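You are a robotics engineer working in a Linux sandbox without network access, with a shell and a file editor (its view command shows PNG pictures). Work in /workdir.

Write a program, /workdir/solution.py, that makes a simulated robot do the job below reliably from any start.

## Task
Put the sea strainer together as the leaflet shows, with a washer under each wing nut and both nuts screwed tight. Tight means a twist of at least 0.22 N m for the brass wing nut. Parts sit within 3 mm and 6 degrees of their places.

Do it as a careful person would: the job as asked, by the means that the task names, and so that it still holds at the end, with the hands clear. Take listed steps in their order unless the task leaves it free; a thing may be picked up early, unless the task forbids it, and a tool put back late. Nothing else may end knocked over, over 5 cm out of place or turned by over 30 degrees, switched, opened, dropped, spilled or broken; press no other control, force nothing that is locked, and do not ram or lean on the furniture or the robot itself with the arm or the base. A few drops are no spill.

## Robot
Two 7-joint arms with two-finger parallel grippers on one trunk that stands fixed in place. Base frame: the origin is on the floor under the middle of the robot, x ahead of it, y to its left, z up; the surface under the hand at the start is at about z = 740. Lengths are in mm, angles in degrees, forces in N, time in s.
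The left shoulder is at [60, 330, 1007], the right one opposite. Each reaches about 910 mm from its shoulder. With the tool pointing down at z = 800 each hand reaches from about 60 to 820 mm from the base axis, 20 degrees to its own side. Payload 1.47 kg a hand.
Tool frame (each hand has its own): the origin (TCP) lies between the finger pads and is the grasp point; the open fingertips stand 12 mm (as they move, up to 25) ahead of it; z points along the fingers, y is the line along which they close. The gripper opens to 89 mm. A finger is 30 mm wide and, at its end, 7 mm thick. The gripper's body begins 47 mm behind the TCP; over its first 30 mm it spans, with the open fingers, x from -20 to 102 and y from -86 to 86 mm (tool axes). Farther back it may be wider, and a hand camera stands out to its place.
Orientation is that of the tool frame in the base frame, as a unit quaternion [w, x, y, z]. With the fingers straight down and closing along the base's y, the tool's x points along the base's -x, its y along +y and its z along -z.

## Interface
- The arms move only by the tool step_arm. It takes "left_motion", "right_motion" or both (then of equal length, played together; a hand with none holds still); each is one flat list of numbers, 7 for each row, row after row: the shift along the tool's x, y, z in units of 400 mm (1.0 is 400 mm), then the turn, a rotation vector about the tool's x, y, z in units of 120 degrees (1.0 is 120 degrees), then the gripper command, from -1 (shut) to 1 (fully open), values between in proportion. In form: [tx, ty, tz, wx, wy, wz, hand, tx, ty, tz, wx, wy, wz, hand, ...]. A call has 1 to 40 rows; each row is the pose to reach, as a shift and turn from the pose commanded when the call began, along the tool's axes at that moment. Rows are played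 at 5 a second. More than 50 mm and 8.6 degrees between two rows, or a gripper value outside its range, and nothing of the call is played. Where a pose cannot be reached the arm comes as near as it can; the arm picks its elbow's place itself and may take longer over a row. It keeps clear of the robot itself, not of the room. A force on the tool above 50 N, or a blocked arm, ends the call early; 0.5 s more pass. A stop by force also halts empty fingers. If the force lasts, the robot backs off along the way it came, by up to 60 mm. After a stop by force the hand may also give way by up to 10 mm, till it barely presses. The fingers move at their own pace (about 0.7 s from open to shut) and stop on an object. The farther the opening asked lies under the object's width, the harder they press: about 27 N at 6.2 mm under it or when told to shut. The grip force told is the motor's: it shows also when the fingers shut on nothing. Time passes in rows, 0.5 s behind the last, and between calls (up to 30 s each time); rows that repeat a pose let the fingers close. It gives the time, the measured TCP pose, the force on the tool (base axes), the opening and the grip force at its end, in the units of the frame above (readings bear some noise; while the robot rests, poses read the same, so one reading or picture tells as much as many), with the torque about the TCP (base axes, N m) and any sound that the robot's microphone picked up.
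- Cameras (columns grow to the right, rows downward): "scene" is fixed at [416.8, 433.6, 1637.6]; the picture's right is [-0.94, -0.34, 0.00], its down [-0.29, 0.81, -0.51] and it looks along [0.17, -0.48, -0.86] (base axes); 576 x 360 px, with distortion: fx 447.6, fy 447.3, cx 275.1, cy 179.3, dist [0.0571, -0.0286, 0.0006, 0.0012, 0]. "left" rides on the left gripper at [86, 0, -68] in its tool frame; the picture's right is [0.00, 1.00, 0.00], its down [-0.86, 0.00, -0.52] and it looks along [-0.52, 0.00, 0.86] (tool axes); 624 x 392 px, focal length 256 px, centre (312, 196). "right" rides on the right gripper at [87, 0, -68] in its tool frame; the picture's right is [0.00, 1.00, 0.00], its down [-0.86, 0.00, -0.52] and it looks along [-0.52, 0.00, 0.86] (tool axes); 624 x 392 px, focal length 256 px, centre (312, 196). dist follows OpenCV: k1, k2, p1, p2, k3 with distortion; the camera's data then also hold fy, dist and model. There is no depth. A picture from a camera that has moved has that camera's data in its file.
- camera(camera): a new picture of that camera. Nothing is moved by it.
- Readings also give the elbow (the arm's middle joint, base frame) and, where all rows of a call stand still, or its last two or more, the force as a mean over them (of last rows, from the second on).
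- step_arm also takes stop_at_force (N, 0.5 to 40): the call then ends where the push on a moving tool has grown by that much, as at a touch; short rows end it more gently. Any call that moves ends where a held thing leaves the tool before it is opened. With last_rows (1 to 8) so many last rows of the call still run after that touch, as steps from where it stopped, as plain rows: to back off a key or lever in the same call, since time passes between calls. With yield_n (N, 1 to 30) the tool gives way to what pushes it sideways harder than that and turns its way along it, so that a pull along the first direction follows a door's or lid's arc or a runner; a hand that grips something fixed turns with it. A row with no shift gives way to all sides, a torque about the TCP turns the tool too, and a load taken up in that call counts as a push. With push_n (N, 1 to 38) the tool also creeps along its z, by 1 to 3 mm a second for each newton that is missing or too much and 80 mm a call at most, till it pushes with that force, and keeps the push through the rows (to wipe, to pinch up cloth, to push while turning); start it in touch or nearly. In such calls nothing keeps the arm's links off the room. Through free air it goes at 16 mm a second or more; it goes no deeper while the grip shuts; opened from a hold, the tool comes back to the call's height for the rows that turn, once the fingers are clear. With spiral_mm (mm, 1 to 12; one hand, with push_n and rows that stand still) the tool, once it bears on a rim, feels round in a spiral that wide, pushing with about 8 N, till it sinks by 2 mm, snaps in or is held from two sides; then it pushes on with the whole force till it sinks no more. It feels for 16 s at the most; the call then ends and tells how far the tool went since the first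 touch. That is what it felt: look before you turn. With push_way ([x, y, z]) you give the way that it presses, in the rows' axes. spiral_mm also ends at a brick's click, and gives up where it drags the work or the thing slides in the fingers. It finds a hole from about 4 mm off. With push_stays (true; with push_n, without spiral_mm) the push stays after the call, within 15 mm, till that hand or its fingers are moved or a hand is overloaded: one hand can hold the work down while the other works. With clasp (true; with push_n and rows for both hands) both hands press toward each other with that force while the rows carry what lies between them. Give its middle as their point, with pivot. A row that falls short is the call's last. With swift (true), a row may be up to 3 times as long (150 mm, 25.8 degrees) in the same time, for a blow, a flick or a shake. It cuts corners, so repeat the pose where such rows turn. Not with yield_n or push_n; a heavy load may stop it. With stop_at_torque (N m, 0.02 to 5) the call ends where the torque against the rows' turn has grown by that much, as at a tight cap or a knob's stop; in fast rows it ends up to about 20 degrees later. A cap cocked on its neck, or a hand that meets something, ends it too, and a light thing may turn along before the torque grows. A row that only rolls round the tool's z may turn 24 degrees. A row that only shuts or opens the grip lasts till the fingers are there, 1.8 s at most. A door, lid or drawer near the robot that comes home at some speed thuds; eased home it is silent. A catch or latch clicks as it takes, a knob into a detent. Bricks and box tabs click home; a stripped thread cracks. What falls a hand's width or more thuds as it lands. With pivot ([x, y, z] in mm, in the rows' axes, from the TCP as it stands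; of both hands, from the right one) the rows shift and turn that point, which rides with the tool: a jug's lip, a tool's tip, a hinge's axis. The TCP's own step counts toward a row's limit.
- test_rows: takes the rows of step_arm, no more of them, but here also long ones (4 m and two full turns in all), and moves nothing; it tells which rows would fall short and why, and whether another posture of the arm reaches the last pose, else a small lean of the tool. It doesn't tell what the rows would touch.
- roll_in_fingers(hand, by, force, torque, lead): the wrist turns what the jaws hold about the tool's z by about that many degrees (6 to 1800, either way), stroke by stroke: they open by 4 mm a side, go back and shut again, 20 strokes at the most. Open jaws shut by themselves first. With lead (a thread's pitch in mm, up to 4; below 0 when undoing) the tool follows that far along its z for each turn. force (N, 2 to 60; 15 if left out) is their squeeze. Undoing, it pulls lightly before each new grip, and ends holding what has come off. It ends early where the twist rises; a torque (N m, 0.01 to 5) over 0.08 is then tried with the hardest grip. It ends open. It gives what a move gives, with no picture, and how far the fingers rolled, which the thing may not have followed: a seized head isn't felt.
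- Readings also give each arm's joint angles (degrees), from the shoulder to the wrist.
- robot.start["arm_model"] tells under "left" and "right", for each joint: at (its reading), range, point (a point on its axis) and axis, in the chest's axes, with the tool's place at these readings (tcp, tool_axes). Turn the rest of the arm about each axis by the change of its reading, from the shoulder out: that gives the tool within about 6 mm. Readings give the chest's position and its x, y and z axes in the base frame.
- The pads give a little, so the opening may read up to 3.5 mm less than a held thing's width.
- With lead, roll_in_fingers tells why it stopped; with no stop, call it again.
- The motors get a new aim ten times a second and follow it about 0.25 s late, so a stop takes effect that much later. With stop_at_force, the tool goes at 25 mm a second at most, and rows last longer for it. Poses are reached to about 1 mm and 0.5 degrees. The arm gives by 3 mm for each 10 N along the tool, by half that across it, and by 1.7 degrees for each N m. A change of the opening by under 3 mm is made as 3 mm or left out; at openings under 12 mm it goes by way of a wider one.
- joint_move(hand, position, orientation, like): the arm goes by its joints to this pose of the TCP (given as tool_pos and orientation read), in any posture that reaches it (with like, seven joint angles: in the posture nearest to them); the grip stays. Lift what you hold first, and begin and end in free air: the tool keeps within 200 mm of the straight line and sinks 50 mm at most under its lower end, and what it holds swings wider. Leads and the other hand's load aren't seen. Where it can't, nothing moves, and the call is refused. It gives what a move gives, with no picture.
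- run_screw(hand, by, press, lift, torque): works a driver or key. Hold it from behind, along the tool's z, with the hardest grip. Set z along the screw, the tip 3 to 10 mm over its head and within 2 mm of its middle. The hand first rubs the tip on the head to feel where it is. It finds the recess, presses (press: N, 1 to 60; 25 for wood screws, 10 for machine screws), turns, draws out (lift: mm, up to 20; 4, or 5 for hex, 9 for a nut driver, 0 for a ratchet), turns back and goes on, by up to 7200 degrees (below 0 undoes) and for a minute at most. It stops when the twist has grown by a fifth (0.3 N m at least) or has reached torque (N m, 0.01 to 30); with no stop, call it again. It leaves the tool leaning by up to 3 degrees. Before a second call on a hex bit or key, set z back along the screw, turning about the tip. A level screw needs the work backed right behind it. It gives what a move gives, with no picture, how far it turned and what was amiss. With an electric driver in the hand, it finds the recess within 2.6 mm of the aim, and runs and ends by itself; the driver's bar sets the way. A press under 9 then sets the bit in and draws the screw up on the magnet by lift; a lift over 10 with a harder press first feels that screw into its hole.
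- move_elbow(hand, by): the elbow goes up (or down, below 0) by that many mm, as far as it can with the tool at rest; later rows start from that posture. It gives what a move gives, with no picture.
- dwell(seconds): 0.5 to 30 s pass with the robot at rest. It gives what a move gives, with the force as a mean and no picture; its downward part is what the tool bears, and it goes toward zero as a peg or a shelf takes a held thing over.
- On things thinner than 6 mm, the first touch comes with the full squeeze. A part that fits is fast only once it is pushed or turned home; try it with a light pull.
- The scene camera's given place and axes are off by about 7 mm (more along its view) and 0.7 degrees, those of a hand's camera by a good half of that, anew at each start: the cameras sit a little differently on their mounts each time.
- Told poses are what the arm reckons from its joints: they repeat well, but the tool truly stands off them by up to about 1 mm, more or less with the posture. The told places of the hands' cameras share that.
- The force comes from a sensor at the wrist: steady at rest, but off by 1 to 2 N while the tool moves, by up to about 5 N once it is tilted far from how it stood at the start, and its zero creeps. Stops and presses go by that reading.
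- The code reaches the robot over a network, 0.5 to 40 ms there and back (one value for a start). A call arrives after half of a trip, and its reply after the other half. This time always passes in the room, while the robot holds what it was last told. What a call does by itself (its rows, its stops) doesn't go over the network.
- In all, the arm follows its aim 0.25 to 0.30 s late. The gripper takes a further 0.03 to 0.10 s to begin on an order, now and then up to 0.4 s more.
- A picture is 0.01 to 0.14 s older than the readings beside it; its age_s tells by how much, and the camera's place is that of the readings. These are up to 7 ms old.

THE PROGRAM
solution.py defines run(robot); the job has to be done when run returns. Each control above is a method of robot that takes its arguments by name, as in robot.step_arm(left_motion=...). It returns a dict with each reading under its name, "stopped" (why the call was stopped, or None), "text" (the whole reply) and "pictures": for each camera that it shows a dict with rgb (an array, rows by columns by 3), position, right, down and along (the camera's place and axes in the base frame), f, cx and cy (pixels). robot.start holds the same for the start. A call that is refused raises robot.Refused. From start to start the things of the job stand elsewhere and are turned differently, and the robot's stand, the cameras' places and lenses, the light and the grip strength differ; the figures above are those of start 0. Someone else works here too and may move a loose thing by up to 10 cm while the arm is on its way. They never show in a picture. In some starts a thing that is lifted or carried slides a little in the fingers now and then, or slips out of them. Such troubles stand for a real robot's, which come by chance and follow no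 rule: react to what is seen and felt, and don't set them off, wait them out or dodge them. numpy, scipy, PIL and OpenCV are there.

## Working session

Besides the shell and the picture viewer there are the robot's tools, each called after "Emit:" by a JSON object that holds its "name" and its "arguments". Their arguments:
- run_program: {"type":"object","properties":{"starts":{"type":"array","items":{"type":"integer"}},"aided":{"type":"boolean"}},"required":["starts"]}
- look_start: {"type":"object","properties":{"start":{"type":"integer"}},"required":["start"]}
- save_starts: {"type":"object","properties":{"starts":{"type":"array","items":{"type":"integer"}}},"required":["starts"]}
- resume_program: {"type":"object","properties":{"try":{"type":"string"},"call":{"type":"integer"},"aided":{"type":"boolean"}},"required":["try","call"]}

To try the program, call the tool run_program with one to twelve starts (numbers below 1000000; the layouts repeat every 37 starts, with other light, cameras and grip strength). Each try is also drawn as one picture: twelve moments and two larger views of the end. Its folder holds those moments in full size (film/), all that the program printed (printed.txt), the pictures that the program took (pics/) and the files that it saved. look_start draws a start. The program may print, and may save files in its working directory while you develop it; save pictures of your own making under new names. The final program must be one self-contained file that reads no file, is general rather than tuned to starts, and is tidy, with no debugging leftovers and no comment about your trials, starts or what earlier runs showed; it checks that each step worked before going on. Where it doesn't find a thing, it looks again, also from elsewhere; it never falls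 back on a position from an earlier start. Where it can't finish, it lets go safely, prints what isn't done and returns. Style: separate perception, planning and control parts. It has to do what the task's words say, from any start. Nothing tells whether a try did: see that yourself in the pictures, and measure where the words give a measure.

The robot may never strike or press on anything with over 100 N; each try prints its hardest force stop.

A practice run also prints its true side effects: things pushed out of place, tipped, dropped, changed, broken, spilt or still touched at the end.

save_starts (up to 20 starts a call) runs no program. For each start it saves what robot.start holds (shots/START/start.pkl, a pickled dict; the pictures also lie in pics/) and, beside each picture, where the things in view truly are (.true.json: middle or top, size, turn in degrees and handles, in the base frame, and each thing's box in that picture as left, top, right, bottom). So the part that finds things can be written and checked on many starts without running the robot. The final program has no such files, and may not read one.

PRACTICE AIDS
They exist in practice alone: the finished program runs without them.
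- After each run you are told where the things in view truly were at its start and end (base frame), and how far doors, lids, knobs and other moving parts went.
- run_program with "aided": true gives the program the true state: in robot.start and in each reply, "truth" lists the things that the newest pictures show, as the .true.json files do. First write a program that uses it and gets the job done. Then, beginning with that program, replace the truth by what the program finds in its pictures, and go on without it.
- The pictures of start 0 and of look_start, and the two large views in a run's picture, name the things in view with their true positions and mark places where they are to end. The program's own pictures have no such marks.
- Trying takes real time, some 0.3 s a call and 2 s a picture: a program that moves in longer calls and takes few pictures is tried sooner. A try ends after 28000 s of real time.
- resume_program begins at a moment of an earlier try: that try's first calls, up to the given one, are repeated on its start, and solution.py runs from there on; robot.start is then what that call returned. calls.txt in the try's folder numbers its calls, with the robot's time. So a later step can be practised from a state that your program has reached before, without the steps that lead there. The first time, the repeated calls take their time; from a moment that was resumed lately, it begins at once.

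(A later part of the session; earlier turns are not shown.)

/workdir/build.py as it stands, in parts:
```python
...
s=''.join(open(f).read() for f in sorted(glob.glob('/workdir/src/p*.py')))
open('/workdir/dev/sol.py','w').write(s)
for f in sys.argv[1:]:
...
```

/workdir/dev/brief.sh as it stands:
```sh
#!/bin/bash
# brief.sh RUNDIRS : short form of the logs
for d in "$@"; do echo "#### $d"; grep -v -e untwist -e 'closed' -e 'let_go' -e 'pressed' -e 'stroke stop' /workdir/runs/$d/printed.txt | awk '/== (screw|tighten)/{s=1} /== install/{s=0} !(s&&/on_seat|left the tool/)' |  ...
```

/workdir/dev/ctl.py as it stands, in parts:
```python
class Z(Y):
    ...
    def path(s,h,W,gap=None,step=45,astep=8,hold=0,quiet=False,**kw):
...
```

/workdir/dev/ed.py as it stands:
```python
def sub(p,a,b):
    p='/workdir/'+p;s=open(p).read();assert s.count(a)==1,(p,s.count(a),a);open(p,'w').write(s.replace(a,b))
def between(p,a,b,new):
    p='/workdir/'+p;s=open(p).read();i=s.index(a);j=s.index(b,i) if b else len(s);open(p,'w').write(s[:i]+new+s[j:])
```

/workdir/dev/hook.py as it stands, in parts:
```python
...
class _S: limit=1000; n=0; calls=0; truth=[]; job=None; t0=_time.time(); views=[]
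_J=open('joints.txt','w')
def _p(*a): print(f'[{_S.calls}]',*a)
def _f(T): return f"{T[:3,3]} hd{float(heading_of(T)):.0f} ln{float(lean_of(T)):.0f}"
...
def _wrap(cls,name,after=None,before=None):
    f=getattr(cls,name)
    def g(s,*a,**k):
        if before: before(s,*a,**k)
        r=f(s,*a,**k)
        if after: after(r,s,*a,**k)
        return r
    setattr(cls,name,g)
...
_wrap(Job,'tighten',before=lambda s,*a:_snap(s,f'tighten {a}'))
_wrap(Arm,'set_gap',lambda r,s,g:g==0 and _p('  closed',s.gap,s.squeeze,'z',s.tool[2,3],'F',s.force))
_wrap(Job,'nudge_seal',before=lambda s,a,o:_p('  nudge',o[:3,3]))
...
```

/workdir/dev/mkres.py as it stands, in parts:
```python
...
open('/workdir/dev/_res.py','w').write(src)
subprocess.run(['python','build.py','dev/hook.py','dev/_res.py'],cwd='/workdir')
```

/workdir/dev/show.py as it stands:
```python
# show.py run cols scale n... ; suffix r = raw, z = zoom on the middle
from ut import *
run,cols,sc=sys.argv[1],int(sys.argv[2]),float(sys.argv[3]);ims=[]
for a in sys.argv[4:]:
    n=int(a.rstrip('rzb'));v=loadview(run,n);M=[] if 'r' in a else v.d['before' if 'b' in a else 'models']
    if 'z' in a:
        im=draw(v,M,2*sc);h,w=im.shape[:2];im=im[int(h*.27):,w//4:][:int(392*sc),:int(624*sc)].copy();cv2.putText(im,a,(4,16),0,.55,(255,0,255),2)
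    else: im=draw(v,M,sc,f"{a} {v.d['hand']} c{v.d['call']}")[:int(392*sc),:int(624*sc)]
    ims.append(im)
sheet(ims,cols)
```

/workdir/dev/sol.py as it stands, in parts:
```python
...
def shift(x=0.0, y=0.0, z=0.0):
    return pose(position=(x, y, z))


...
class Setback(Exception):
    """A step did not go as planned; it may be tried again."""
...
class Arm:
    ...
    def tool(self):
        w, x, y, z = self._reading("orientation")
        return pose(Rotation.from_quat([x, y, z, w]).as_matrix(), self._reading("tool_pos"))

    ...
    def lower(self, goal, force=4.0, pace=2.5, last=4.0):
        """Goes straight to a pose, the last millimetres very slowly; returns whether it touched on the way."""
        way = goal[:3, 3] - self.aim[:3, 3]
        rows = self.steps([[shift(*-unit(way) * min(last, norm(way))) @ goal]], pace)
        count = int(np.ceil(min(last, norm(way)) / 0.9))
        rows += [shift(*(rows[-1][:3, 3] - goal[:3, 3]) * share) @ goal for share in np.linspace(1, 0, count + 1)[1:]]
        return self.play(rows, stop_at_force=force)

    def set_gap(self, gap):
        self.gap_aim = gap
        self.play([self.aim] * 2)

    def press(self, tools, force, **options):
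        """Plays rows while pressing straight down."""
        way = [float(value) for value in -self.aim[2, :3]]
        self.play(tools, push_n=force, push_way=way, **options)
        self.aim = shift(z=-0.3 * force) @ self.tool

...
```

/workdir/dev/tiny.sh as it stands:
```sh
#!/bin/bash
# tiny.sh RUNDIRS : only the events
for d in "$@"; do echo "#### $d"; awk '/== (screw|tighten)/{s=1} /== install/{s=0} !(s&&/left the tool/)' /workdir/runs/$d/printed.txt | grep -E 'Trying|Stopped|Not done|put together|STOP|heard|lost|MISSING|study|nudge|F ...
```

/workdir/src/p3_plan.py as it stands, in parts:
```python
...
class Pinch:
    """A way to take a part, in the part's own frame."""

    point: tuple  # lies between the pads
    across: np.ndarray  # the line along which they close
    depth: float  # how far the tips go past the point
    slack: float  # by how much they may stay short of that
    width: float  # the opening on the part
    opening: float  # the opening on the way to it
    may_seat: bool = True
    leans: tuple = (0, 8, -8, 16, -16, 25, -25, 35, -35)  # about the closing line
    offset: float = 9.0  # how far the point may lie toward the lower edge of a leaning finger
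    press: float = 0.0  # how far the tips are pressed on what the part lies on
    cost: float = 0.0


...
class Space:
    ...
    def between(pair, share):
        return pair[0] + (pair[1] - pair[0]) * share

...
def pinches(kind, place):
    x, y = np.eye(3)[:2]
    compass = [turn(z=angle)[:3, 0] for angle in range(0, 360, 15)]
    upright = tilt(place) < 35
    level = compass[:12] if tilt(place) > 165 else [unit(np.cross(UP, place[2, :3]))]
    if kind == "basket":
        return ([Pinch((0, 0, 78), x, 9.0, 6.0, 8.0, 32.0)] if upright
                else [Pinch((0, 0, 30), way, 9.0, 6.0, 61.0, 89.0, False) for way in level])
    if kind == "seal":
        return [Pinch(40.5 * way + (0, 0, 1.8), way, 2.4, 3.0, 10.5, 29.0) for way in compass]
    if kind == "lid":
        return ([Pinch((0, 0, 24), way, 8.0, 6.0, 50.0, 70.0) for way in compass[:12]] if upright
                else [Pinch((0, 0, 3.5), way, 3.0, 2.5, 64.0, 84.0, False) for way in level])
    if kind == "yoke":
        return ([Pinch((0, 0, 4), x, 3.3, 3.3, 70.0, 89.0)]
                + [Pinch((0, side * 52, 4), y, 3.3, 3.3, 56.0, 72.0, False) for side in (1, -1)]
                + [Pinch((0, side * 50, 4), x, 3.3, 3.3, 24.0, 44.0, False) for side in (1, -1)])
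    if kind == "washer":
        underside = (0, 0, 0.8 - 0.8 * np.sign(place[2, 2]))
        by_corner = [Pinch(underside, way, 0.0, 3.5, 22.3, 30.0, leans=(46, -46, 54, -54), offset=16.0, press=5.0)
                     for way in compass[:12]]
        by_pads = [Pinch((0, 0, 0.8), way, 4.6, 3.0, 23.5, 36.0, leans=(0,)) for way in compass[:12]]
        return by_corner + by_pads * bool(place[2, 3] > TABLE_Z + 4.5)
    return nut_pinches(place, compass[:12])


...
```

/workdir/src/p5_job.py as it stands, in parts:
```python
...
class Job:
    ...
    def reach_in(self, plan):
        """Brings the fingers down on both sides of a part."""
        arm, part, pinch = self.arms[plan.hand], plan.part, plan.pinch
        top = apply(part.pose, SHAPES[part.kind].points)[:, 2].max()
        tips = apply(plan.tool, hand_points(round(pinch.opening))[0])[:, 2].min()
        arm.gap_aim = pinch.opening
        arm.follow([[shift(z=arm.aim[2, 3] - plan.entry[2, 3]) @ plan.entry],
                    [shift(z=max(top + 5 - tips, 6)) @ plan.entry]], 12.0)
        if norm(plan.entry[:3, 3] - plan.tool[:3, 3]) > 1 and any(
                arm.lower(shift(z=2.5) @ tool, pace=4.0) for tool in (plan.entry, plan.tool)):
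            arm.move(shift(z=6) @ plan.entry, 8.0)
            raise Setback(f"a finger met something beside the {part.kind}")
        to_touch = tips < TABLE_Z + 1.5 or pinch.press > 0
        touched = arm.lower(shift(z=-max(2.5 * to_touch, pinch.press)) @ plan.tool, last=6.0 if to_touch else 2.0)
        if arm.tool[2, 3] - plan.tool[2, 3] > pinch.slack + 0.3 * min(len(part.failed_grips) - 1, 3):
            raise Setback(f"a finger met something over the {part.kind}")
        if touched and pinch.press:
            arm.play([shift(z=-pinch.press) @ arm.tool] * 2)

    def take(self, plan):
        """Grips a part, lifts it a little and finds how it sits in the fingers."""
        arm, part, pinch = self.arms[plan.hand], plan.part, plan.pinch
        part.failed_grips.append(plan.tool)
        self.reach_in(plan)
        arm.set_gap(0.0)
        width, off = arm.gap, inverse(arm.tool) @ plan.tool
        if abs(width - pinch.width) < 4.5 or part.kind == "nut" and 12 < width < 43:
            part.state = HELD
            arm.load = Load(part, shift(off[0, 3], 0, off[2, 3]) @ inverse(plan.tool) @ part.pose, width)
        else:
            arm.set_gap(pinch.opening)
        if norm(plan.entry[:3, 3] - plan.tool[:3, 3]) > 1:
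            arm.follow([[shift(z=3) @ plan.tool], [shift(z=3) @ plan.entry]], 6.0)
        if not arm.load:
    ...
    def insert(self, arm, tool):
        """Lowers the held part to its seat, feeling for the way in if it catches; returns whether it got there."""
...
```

```bash
cd /workdir; grep -E "^\((24[0-4]|25[5-9]|260|10[5-9])," runs/032_start2/joints.txt | cut -c1-150; sed -n 4,12p runs/032_start2/printed.txt >/dev/null; grep -E "^\[(39|4[0-9]|5[0-9]|6[0-9]|7[0-9]|25[89]|26[0-9]|27[0-9])\]" runs/032_start2/printed.txt | cut -c1-170; cd dev; python show.py 032_start2 2 1 44 46 11 12z
```

```text
(105, 'left', [315.7, -218.0, 774.3], [-0.436, -0.231, 0.862, -0.117], [40.3, 51.8, 10.9, 84.3, 48.1, 67.9, -130.3], [253.0, 153.1, 1148.0])
(106, 'left', [316.5, -218.2, 767.0], [-0.434, -0.233, 0.863, -0.114], [40.5, 52.7, 10.9, 83.7, 47.6, 67.5, -130.1], [253.9, 151.0, 1143.9])
(107, 'left', [316.7, -219.0, 766.7], [-0.434, -0.231, 0.863, -0.115], [40.4, 52.9, 11.0, 83.3, 47.6, 67.6, -130.2], [254.9, 150.8, 1142.0])
(108, 'left', [319.0, -219.5, 766.5], [-0.433, -0.232, 0.863, -0.116], [40.4, 53.1, 10.9, 83.0, 47.5, 67.6, -130.1], [256.1, 150.8, 1142.0])
(109, 'left', [319.1, -219.4, 766.9], [-0.433, -0.232, 0.863, -0.116], [40.3, 53.1, 11.0, 83.0, 47.4, 67.6, -130.2], [256.1, 150.8, 1142.0])
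(240, 'right', [273.8, -252.4, 775.3], [-0.309, 0.561, 0.731, 0.236], [68.2, -34.4, -94.5, 166.4, 4.2, 39.5, -126.9], [46.0, -505.9, 1245.9])
(241, 'right', [273.6, -252.6, 768.3], [-0.309, 0.561, 0.731, 0.236], [71.2, -34.4, -97.7, 166.2, 4.0, 38.0, -127.6], [54.1, -509.0, 1245.0])
(242, 'right', [273.8, -252.7, 768.0], [-0.312, 0.559, 0.73, 0.237], [72.0, -34.6, -98.7, 165.8, 4.0, 38.3, -127.9], [56.1, -510.0, 1244.0])
(243, 'right', [274.9, -253.2, 769.0], [-0.311, 0.559, 0.731, 0.239], [71.7, -34.6, -98.3, 165.6, 3.9, 38.6, -127.9], [55.1, -510.0, 1244.0])
(244, 'right', [275.2, -253.3, 769.6], [-0.311, 0.559, 0.731, 0.239], [71.3, -34.7, -98.0, 165.6, 3.9, 38.7, -127.8], [54.1, -509.9, 1243.9])
(255, 'right', [271.9, -255.1, 775.7], [-0.34, 0.459, 0.797, 0.197], [0.0, 4.1, -10.3, 156.4, 39.9, 60.7, -163.5], [131.8, -339.2, 1295.7])
(256, 'right', [271.8, -255.8, 768.3], [-0.334, 0.462, 0.799, 0.193], [0.3, 5.2, -10.0, 156.5, 40.7, 59.0, -164.2], [138.0, -338.9, 1294.2])
(257, 'right', [272.0, -255.5, 768.2], [-0.333, 0.463, 0.798, 0.192], [0.3, 5.1, -9.9, 156.6, 40.8, 58.8, -164.0], [138.0, -338.9, 1294.2])
(258, 'right', [272.4, -257.7, 767.8], [-0.334, 0.462, 0.799, 0.192], [0.1, 5.3, -10.1, 156.4, 40.5, 59.0, -164.2], [138.0, -338.9, 1294.2])
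(260, 'right', [272.8, -257.7, 786.9], [-0.333, 0.462, 0.799, 0.192], [-0.2, 0.7, -10.5, 157.0, 37.9, 61.6, -161.0], [114.9, -340.1, 1299.1])
[39] take v11 left [ 574.6 -248.   776.3] hd179 ln53 seats w22 e0 c109 sc0.87 [ 585.2 -247.5  749.2] tl1 | err[0.2 0.5 0.2] tl0
[42]   closed 24.0 27.7 z 771.1 F [ 0.3 -0.7  0.8]
[44]   held v12 0.97/0.9 slid [-1.8 -0.4  0.8] [ 0.  -1.8 -0.3] [ 584.9 -247.1  762.5] tl3 | err[-0.1  0.9 -1.5] tl0
[49]   let_go [ 320.7 -219.   766.6] hd40 ln56 gap 24.0 F [ 0.1 -1.1  0.6]
[57] take v14 left [ 320.4 -219.2  768. ] hd45 ln54 seats w22 e0 c97 sc0.95 [ 312.8 -226.8  740.9] tl0 | err[ 0.8 -0.8 -0.1] tl0
[61]   closed 22.8 27.9 z 767.0 F [0.  0.9 7.5]
[63]   held v15 0.98/0.8 slid [ 0.7 -1.8  0.6] [ 0.1 -2.3  0.4] [ 313.8 -228.9  757.2] tl3 | err[0.8 0.1 0.2] tl0
[64]     STOP stopped in row 6 (left hand): the held thing left the tool; the commanded pose is now the measured one
[64]   lost washer v15 [ 313.3 -229.3  757.5]
[65]   study washer
[74]   untwist right [ 44.7 -63.6 -35.5 133.8 -32.3 101.9 -58.3] -> [-19.9 -43.1  -1.8 136.   -1.3  87.3 -98.5]
[258]     STOP stopped in row 1 (right hand): the force on the tool passed its limit at 50 N (the readings are from after the stop); the commanded pose is now the measure
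[262]   lost washer v47 [ 268.8 -250.6  740.8]
[262]   study washer
[269]   study washer
[277]   lost washer v51 [ 585.1 -192.9  748.4]
```

View /workdir/v/m.png

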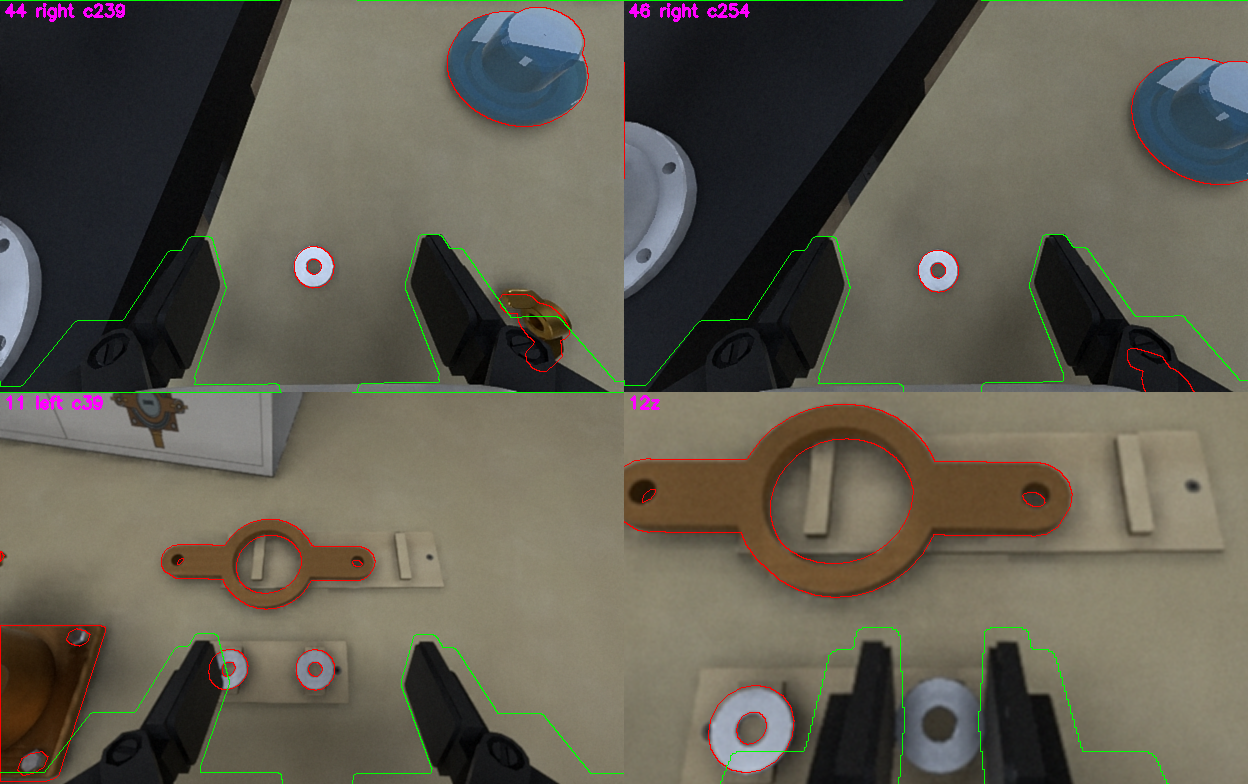

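```bash
cd /workdir; cat > /tmp/e5.py <<'EOF'
import sys; sys.path.insert(0,'/workdir/dev')
from ed import *
sub('src/p3_plan.py','''offset=16.0, press=5.0)''','''offset=16.0, press=7.0)''')
sub('src/p3_plan.py','''# how far the tips are pressed on''','''# how hard the tips are pressed on''')
between('src/p5_job.py','''        touched = arm.lower(shift(z=-max(2.5''','''    def take(''','''        arm.lower(shift(z=-2.5 * to_touch) @ plan.tool, last=6.0 if to_touch else 2.0)
        if arm.tool[2, 3] - plan.tool[2, 3] > pinch.slack + 0.3 * min(len(part.failed_grips) - 1, 3):
            raise Setback(f"a finger met something over the {part.kind}")

    @staticmethod
    def close_on(arm, pinch):
        if pinch.press:
            for arm.gap_aim in (pinch.opening, 0.0):
                arm.press([arm.aim] * 6, pinch.press)
        else:
            arm.set_gap(0.0)

''')
sub('src/p5_job.py','''        arm.set_gap(0.0)
        width, off''','''        self.close_on(arm, pinch)
        width, off''')
sub('dev/hook.py',"_wrap(Arm,'set_gap',lambda r,s,g:g==0 and _p('  closed',s.gap,s.squeeze,'z',s.tool[2,3],'F',s.force))","_co=Job.close_on\ndef _close(s,p): _co(s,p);_p('  closed',s.gap,s.squeeze,'z',s.tool[2,3],'F',s.force)\nJob.close_on=staticmethod(_close)")
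# keep the reply short: the printed tail is shown in the tool's answer
sub('dev/hook.py',"def _p(*a): print(f'[{_S.calls}]',*a)","_L=open('log.txt','w')\n_print=print\ndef print(*a): _print(*a,file=_L,flush=True)\ndef _p(*a): print(f'[{_S.calls}]',*a)")
EOF
python /tmp/e5.py; sed -i 's/printed.txt/log.txt/' dev/brief.sh dev/tiny.sh; python build.py dev/hook.py
```

```text
(no output)
```

Emit:
{"name": "run_program", "arguments": {"starts": [26,7,4,5,9,34], "aided": true}}

```text
start 26: the program ran to its end; ended at 820 s after 610 calls; force stops 0; side effects: none; picture: runs/033_start26/film.png
truly, at the start (base frame, mm): strainer basket middle [413.0, 145.0, 783.0], turned 37.0 degrees; lid seal middle [717.0, 257.0, 742.0], turned -56.0 degrees; clear lid middle [664.0, 107.0, 758.0], turned -19.0 degrees; lid yoke middle [699.0, -139.0, 748.0], turned -66.0 degrees; steel washer middle [585.0, -142.0, 749.0], turned -90.0 degrees; steel washer middle [585.0, -198.0, 749.0], turned -90.0 degrees; brass wing nut middle [519.0, -267.0, 749.0], turned 42.0 degrees; brass wing nut middle [386.0, -229.0, 749.0], turned 16.0 degrees
truly, at the end (base frame, mm): lid seal middle [569.0, 10.0, 822.0], turned -87.0 degrees; clear lid middle [571.0, 9.0, 835.0], turned -32.0 degrees; lid yoke middle [571.0, 10.0, 835.0], turned -90.0 degrees; steel washer middle [571.0, -58.0, 839.0], turned -3.0 degrees; steel washer middle [571.0, 77.0, 840.0], turned 0.0 degrees; brass wing nut middle [570.0, 78.0, 852.0], turned -85.0 degrees; brass wing nut middle [570.0, -58.0, 852.0], turned 8.0 degrees

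start 7: the program ran to its end; ended at 785 s after 545 calls; force stops 0; side effects: none; picture: runs/033_start7/film.png
truly, at the start (base frame, mm): strainer basket middle [414.0, -11.0, 783.0], turned -134.0 degrees; lid seal middle [590.0, 312.0, 749.0], turned -90.0 degrees; clear lid middle [499.0, 168.0, 758.0], turned -105.0 degrees; lid yoke middle [715.0, -203.0, 746.0], turned -85.0 degrees; steel washer middle [585.0, -142.0, 749.0], turned -90.0 degrees; steel washer middle [585.0, -198.0, 749.0], turned -90.0 degrees; brass wing nut middle [496.0, -149.0, 749.0], turned 44.0 degrees; brass wing nut middle [529.0, -314.0, 749.0], turned 129.0 degrees
truly, at the end (base frame, mm): lid seal middle [571.0, 10.0, 822.0], turned -123.0 degrees; clear lid middle [571.0, 10.0, 835.0], turned -123.0 degrees; lid yoke middle [571.0, 10.0, 835.0], turned -90.0 degrees; steel washer middle [570.0, -58.0, 840.0], turned 0.0 degrees; steel washer middle [571.0, 78.0, 840.0], turned 1.0 degrees; brass wing nut middle [570.0, -58.0, 852.0], turned -129.0 degrees; brass wing nut middle [570.0, 78.0, 852.0], turned -141.0 degrees

start 4: the program ran to its end; ended at 797 s after 572 calls; force stops 0; side effects: none; picture: runs/033_start4/film.png
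truly, at the start (base frame, mm): strainer basket middle [589.0, -146.0, 783.0], turned -157.0 degrees; lid seal middle [620.0, 217.0, 742.0], turned -78.0 degrees; clear lid middle [722.0, 57.0, 758.0], turned 138.0 degrees; lid yoke middle [831.0, -308.0, 748.0], turned -58.0 degrees; steel washer middle [685.0, -242.0, 749.0], turned -90.0 degrees; steel washer middle [685.0, -298.0, 749.0], turned -90.0 degrees; brass wing nut middle [577.0, -62.0, 749.0], turned 129.0 degrees; brass wing nut middle [605.0, -294.0, 749.0], turned 140.0 degrees
truly, at the end (base frame, mm): lid seal middle [670.0, -90.0, 822.0], turned -124.0 degrees; clear lid middle [671.0, -90.0, 835.0], turned 136.0 degrees; lid yoke middle [671.0, -90.0, 835.0], turned 90.0 degrees; steel washer middle [671.0, -22.0, 840.0], turned -179.0 degrees; steel washer middle [670.0, -158.0, 840.0], turned -1.0 degrees; brass wing nut middle [670.0, -158.0, 852.0], turned 29.0 degrees; brass wing nut middle [670.0, -22.0, 852.0], turned -88.0 degrees

start 5: the program ran to its end; ended at 822 s after 568 calls; force stops 0; side effects: none; picture: runs/033_start5/film.png
truly, at the start (base frame, mm): strainer basket middle [734.0, -101.0, 783.0], turned -38.0 degrees; lid seal middle [688.0, 132.0, 742.0], turned -90.0 degrees; clear lid middle [495.0, 238.0, 758.0], turned 153.0 degrees; lid yoke middle [718.0, -246.0, 752.0], turned -82.0 degrees; steel washer middle [635.0, -192.0, 749.0], turned -90.0 degrees; steel washer middle [635.0, -248.0, 749.0], turned -90.0 degrees; brass wing nut middle [491.0, -35.0, 749.0], turned -13.0 degrees; brass wing nut middle [910.0, -233.0, 749.0], turned -106.0 degrees
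truly, at the end (base frame, mm): lid seal middle [621.0, -39.0, 822.0], turned -110.0 degrees; clear lid middle [620.0, -40.0, 835.0], turned 167.0 degrees; lid yoke middle [620.0, -41.0, 835.0], turned -90.0 degrees; steel washer middle [619.0, -108.0, 840.0], turned 2.0 degrees; steel washer middle [620.0, 28.0, 840.0], turned -2.0 degrees; brass wing nut middle [620.0, 28.0, 852.0], turned -1.0 degrees; brass wing nut middle [620.0, -108.0, 852.0], turned -166.0 degrees

start 9: the program ran to its end; ended at 765 s after 549 calls; force stops 0; side effects: none; picture: runs/033_start9/film.png
truly, at the start (base frame, mm): strainer basket middle [611.0, 143.0, 783.0], turned -92.0 degrees; lid seal middle [547.0, 289.0, 742.0], turned -69.0 degrees; clear lid middle [732.0, 99.0, 758.0], turned -68.0 degrees; lid yoke middle [716.0, -307.0, 749.0], turned -93.0 degrees; steel washer middle [635.0, -192.0, 749.0], turned -90.0 degrees; steel washer middle [635.0, -247.0, 749.0], turned -90.0 degrees; brass wing nut middle [485.0, 131.0, 749.0], turned 110.0 degrees; brass wing nut middle [839.0, -278.0, 749.0], turned 148.0 degrees
truly, at the end (base frame, mm): lid seal middle [620.0, -39.0, 822.0], turned -102.0 degrees; clear lid middle [620.0, -41.0, 835.0], turned -84.0 degrees; lid yoke middle [621.0, -41.0, 835.0], turned -90.0 degrees; steel washer middle [620.0, 28.0, 840.0], turned 0.0 degrees; steel washer middle [620.0, -108.0, 840.0], turned -2.0 degrees; brass wing nut middle [620.0, 28.0, 852.0], turned 155.0 degrees; brass wing nut middle [620.0, -108.0, 852.0], turned -135.0 degrees

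start 34: the program ran to its end; ended at 790 s after 573 calls; force stops 0; side effects: none; picture: runs/033_start34/film.png
truly, at the start (base frame, mm): strainer basket middle [553.0, 29.0, 783.0], turned 161.0 degrees; lid seal middle [664.0, 451.0, 748.0], turned -89.0 degrees; clear lid middle [543.0, 284.0, 758.0], turned -144.0 degrees; lid yoke middle [744.0, -80.0, 750.0], turned -92.0 degrees; steel washer middle [635.0, -42.0, 749.0], turned -90.0 degrees; steel washer middle [635.0, -98.0, 749.0], turned -90.0 degrees; brass wing nut middle [749.0, 52.0, 749.0], turned 38.0 degrees; brass wing nut middle [422.0, -41.0, 749.0], turned -137.0 degrees
truly, at the end (base frame, mm): lid seal middle [621.0, 109.0, 822.0], turned -129.0 degrees; clear lid middle [621.0, 110.0, 835.0], turned -159.0 degrees; lid yoke middle [620.0, 111.0, 835.0], turned -90.0 degrees; steel washer middle [621.0, 177.0, 840.0], turned 23.0 degrees; steel washer middle [621.0, 42.0, 840.0], turned -1.0 degrees; brass wing nut middle [620.0, 42.0, 852.0], turned -24.0 degrees; brass wing nut middle [620.0, 178.0, 852.0], turned -172.0 degrees
```

```bash
cd /workdir; dev/tiny.sh $(cd runs; ls -d 033_*) | uniq | head -150
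```

```text
#### 033_start26
[33] <basket> [54] <seal> [82] <lid> [103] <yoke> [126] <washer> [149] <washer> [173] <nut> [286] <nut> [318] STOP stopped in row 8 (right hand): the held thing left the tool
Trying again: the nut slipped out of the fingers.
[318] lost nut v67 [ 520.3 -115.1 830.7]
The strainer is put together and both nuts are tight.
[610] == end clock 820.4
#### 033_start34
[33] lost nut v9 [ 745. -143.2 749. ]
[33] <basket> [57] <seal> [70] STOP stopped in row 10 (left hand): the held thing left the tool
Trying again: the seal slipped out of the fingers.
[70] lost seal v17 [638.4 241.1 855.8]
[98] <lid> [119] <yoke> Trying again: the fingers did not close on the yoke.
[161] <washer> [184] <washer> [210] <nut> [329] <nut> [515] wind_up FAILED
Trying again: a wing nut is not tight yet.
The strainer is put together and both nuts are tight.
[573] == end clock 790.0
#### 033_start4
[34] <basket> [55] <seal> Trying again: a finger met something over the seal.
[92] <lid> [113] <yoke> [154] <washer> [176] <washer> [200] <nut> [326] <nut> The strainer is put together and both nuts are tight.
[572] == end clock 797.4
#### 033_start5
[32] <basket> [56] <seal> [83] <lid> [104] <yoke> [128] <washer> [150] <washer> [171] <nut> [285] <nut> The strainer is put together and both nuts are tight.
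[568] == end clock 821.7
#### 033_start7
[32] <basket> [53] <seal> [81] <lid> [102] <yoke> [125] <washer> [146] <washer> [168] <nut> [280] <nut> The strainer is put together and both nuts are tight.
[545] == end clock 785.2
#### 033_start9
[34] <basket> [63] <seal> [88] <lid> [115] <yoke> [138] <washer> [160] <washer> [184] <nut> [297] <nut> The strainer is put together and both nuts are tight.
[549] == end clock 764.8
```

View /workdir/runs/033_start34/film.png

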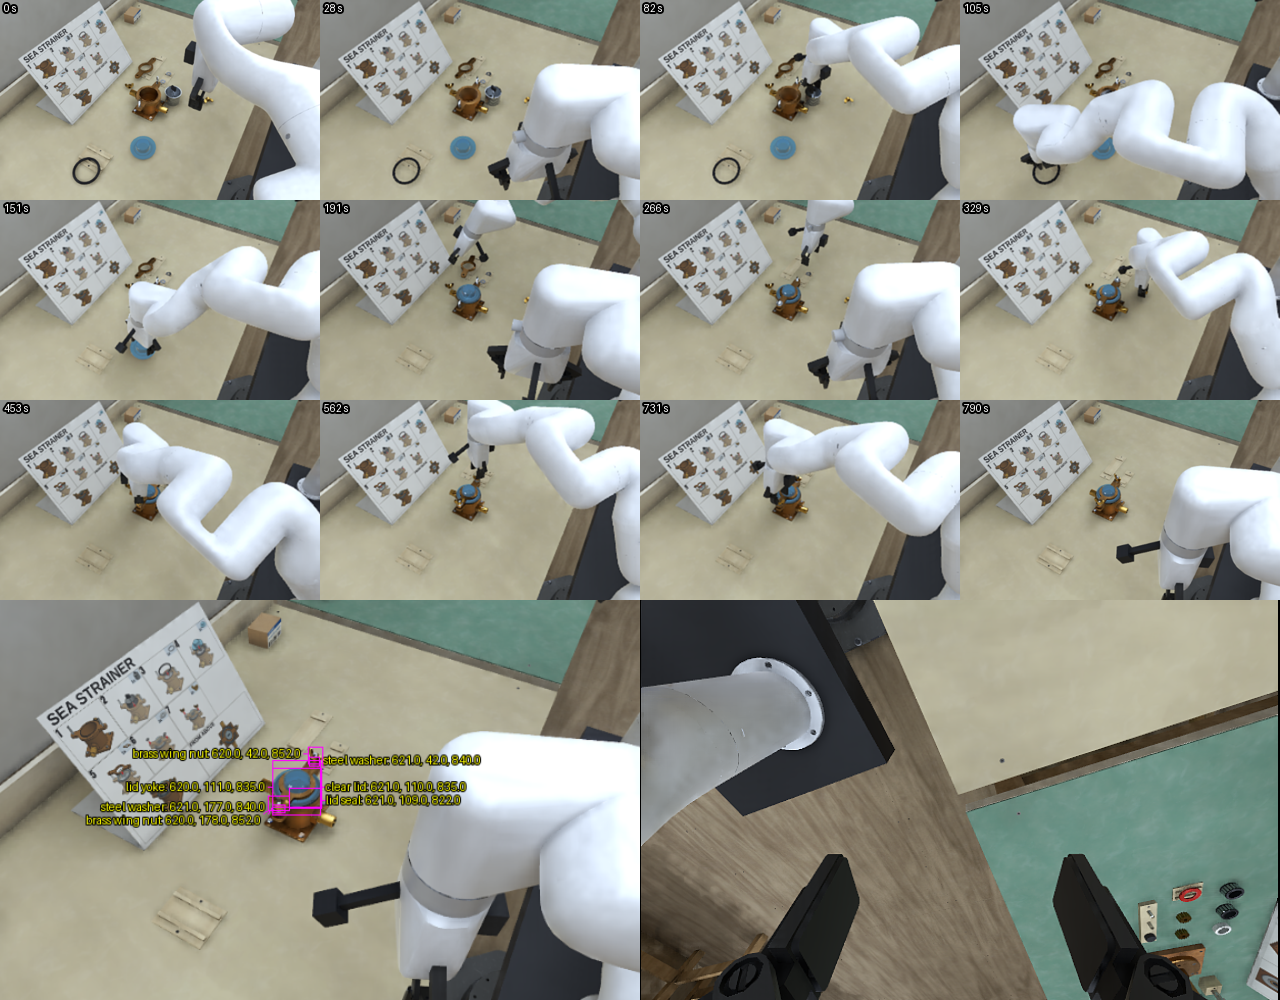

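```bash
cd /workdir; grep -A22 "install ('yoke" runs/033_start34/log.txt | cut -c1-170 | grep -v untwist; grep -A8 "install ('seal" runs/033_start4/log.txt | cut -c1-170; grep -h -E "take|insert" runs/033_start5/log.txt | tail -7 | cut -c1-170;  grep -h "wind from" runs/033_*/log.txt | awk '{print $NF}' | tr '\n' ' '
```

```text
[119] == install ('yoke',) clock 166.3 real 158 cpu 32
[127] take v31 right [ 747.  -132.2  770.7] hd178 ln15 DETOUR w56 e0 c124 sc0.86 [745.  -79.6 750.2] tl10 | err[1.  0.4 0.2] tl11 dyaw0.1
[130]   closed 50.8 26.0 z 774.8 F [0.3 1.3 4.5]
Trying again: the fingers did not close on the yoke.
[146] take v35 right [739.8 -96.6 771.1] hd-78 ln38 seats w70 e0 c57 sc0.86 [739.1 -94.2 751.2] tl3 | err[0.1 0.8 1.2] tl3 dyaw-0.1
[149]   closed 70.0 27.4 z 771.6 F [-1.6 -0.5  0.6]
[151]   held v36 0.97/0.7 slid [-0.9 -0.2  1.1] [-0.8 -0.2 -0.7] [738.4 -94.5 765. ] tl3 | err[-0.6  0.5 -1. ] tl3 dyaw-0.2
[154]   held v37 0.97/0.7 slid [-0.1  0.3  0.3] [ 0.2 -0.   0. ] [620.7 109.6 871.7] tl0 | err[-0.3  0.6 -1.3] tl0 dyaw0.2
[157]   insert True [620.3 109.8 857.2] hd-90 ln35 off [-0.4  0.3 -0.6] F [-1.7 -0.3 -0.6] gap 70.0
[157]   let_go [619.9 110.1 856.6] hd-91 ln35 gap 70.0 F [-1.7 -0.3 -0.6]
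[161]   on_seat v38 0.93/0.8 [-0.4  0.5 -1.5] [619.6 110.9 833.7] tl1 | err[-0.4  0.9 -1.3] tl0 dyaw-0.3
[161] == install ('washer', 1) clock 226.9 real 199 cpu 38
[169] take v40 left [634.6 -41.9 771.4] hd165 ln3 seats w24 e0 c41 sc0.91 [635.7 -42.2 750.8] tl3 | err[ 0.7 -0.2  1.8] tl0
[172]   closed 22.4 26.9 z 771.7 F [-0.3 -1.   0.6]
[174]   held v41 0.93/0.8 slid [-0.9 -0.2  0.4] [ 0.4 -1.2  1.2] [634.9 -41.7 765.5] tl2 | err[ 0.9 -0.7  0.5] tl2
[177]   held v42 0.93/0.8 slid [-0.3  0.8  0.1] [ 0.4 -0.  -0.8] [620.2 177.9 867. ] tl0 | err[ 0.2 -0.1  1. ] tl3
[180]   insert True [619.7 178.3 868.3] hd-90 ln2 off [ 0.1  0.  -0.1] F [-0.2 -0.4  0.3] gap 22.4
[180]   let_go [619.8 178.3 868.2] hd-90 ln2 gap 22.4 F [-0.2 -0.4  0.3]
[184]   on_seat v43 0.97/0.8 [-0.   0.1  1.2] [620.8 177.  841.1] tl1 | err[ 0.8 -0.   1.1] tl0
[184] == install ('washer', -1) clock 258.7 real 224 cpu 42
[194] take v45 right [634.2 -98.1 770.3] hd-180 ln3 seats w24 e0 c7 sc0.89 [635.3 -98.  749.7] tl3 | err[ 0.3 -0.   0.7] tl0
[197]   closed 23.9 26.8 z 770.0 F [-0.2 -0.2  0.8]
[55] == install ('seal',) clock 93.0 real 111 cpu 28
[63] take v17 left [659.7 227.2 765.2] hd-75 ln0 seats w10 e0 c22 sc0.93 [620.6 216.7 741.9] tl0 | err[ 0.6 -0.3 -0.1] tl0
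Trying again: a finger met something over the seal.
[72] take v19 left [580.7 206.  765.3] hd-75 ln0 seats w10 e0 c22 sc0.93 [620.  216.5 742.2] tl0 | err[ 0.  -0.5  0.2] tl0
[75]   closed 10.4 27.8 z 765.2 F [0.4 0.  0.7]
[77]   held v20 0.95/0.8 slid [-0.6  0.1  1.6] [ 0.6 -0.3 -0.4] [620.3 215.7 756.6] tl0 | err[ 0.3 -1.3 -1.4] tl0
[80]   held v21 0.92/0.8 slid [-0.2  0.1  0.3] [ 0.  -0.  -0.5] [671.4 -90.4 869. ] tl0 | err[-0.6 -1.4 -2. ] tl0
[83]   insert True [635.  -68.9 850.4] hd-121 ln1 off [-0.1  0.4 -1.7] F [-0.5  0.3  2.1] gap 10.4
[83]   let_go [634.9 -68.5 848.7] hd-121 ln1 gap 10.4 F [-0.5  0.3  2.1]
[167]   insert True [ 620.2 -109.2  868.2] hd-89 ln2 off [ 0.5  0.4 -0.4] F [-0.1  0.5 -0.1] gap 24.0
[180] take v43 left [489.6 -41.  768.9] hd76 ln25 DETOUR w39 e0 c102 sc0.87 [490.9 -35.8 749.3] tl89 | err[-0.1 -0.8  0.3] tl90 dyaw-1.0
[197] take v46 left [453.7  52.3 768.3] hd172 ln3 seats w18 e0 c0 sc0.91 [452.8  52.4 751.3] tl3 | err[0.8 0.4 0.3] tl0 dyaw0.1
[209]   insert True [621.6  29.3 875.7] hd-121 ln4 off [-1.2  0.   0.6] F [-0.3  0.4  0.5] gap 18.0
[293] take v62 right [ 897.6 -228.8  767.8] hd165 ln45 DETOUR w39 e0 c158 sc0.88 [ 909.3 -232.   748.9] tl89 | err[-0.7  1.  -0.1] tl90 dyaw0.8
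[310] take v65 right [ 613.9 -348.5  768.1] hd-150 ln2 seats w18 e0 c0 sc0.89 [ 613.5 -348.8  751.1] tl2 | err[0.5 0.2 0.1] tl0 dyaw0.2
[322]   insert True [ 619.7 -107.3  875.6] hd-74 ln0 off [ 0.3 -0.4  0.4] F [ 1.4 -0.3  0.4] gap 18.0
219:0.50/14.9/16/F1 118:0.46/13.3/15/F3 220:0.47/15.5/15/F2 295:0.41/13.6/13/F1 22:0.05/13.2/1/F2 182:0.58/16.0/18/F1 178:0.44/14.0/15/F1 184:0.44/15.3/14/F1 166:0.50/14.8/16/F1 176:0.37/12.8/10/F0 125:0.44/14.7/15/F0 180:0.46/14.7/15/F1 132:0.41/14.1/18/F1 207:0.57/15.2/15/F0 195:0.53/14.5/16/F2 207:0.51/15.2/17/F0 190:0.48/14.8/15/F0 58:0.44/14.4/15/F1 160:0.58/14.4/20/F2 227:0.48/15.4/16/F1 173:0.46/15.4/14/F1 158:0.37/12.5/12/F1 174:0.53/14.8/16/F1 162:0.42/14.0/13/F1 174:0.57/10.5/18/F1 
```

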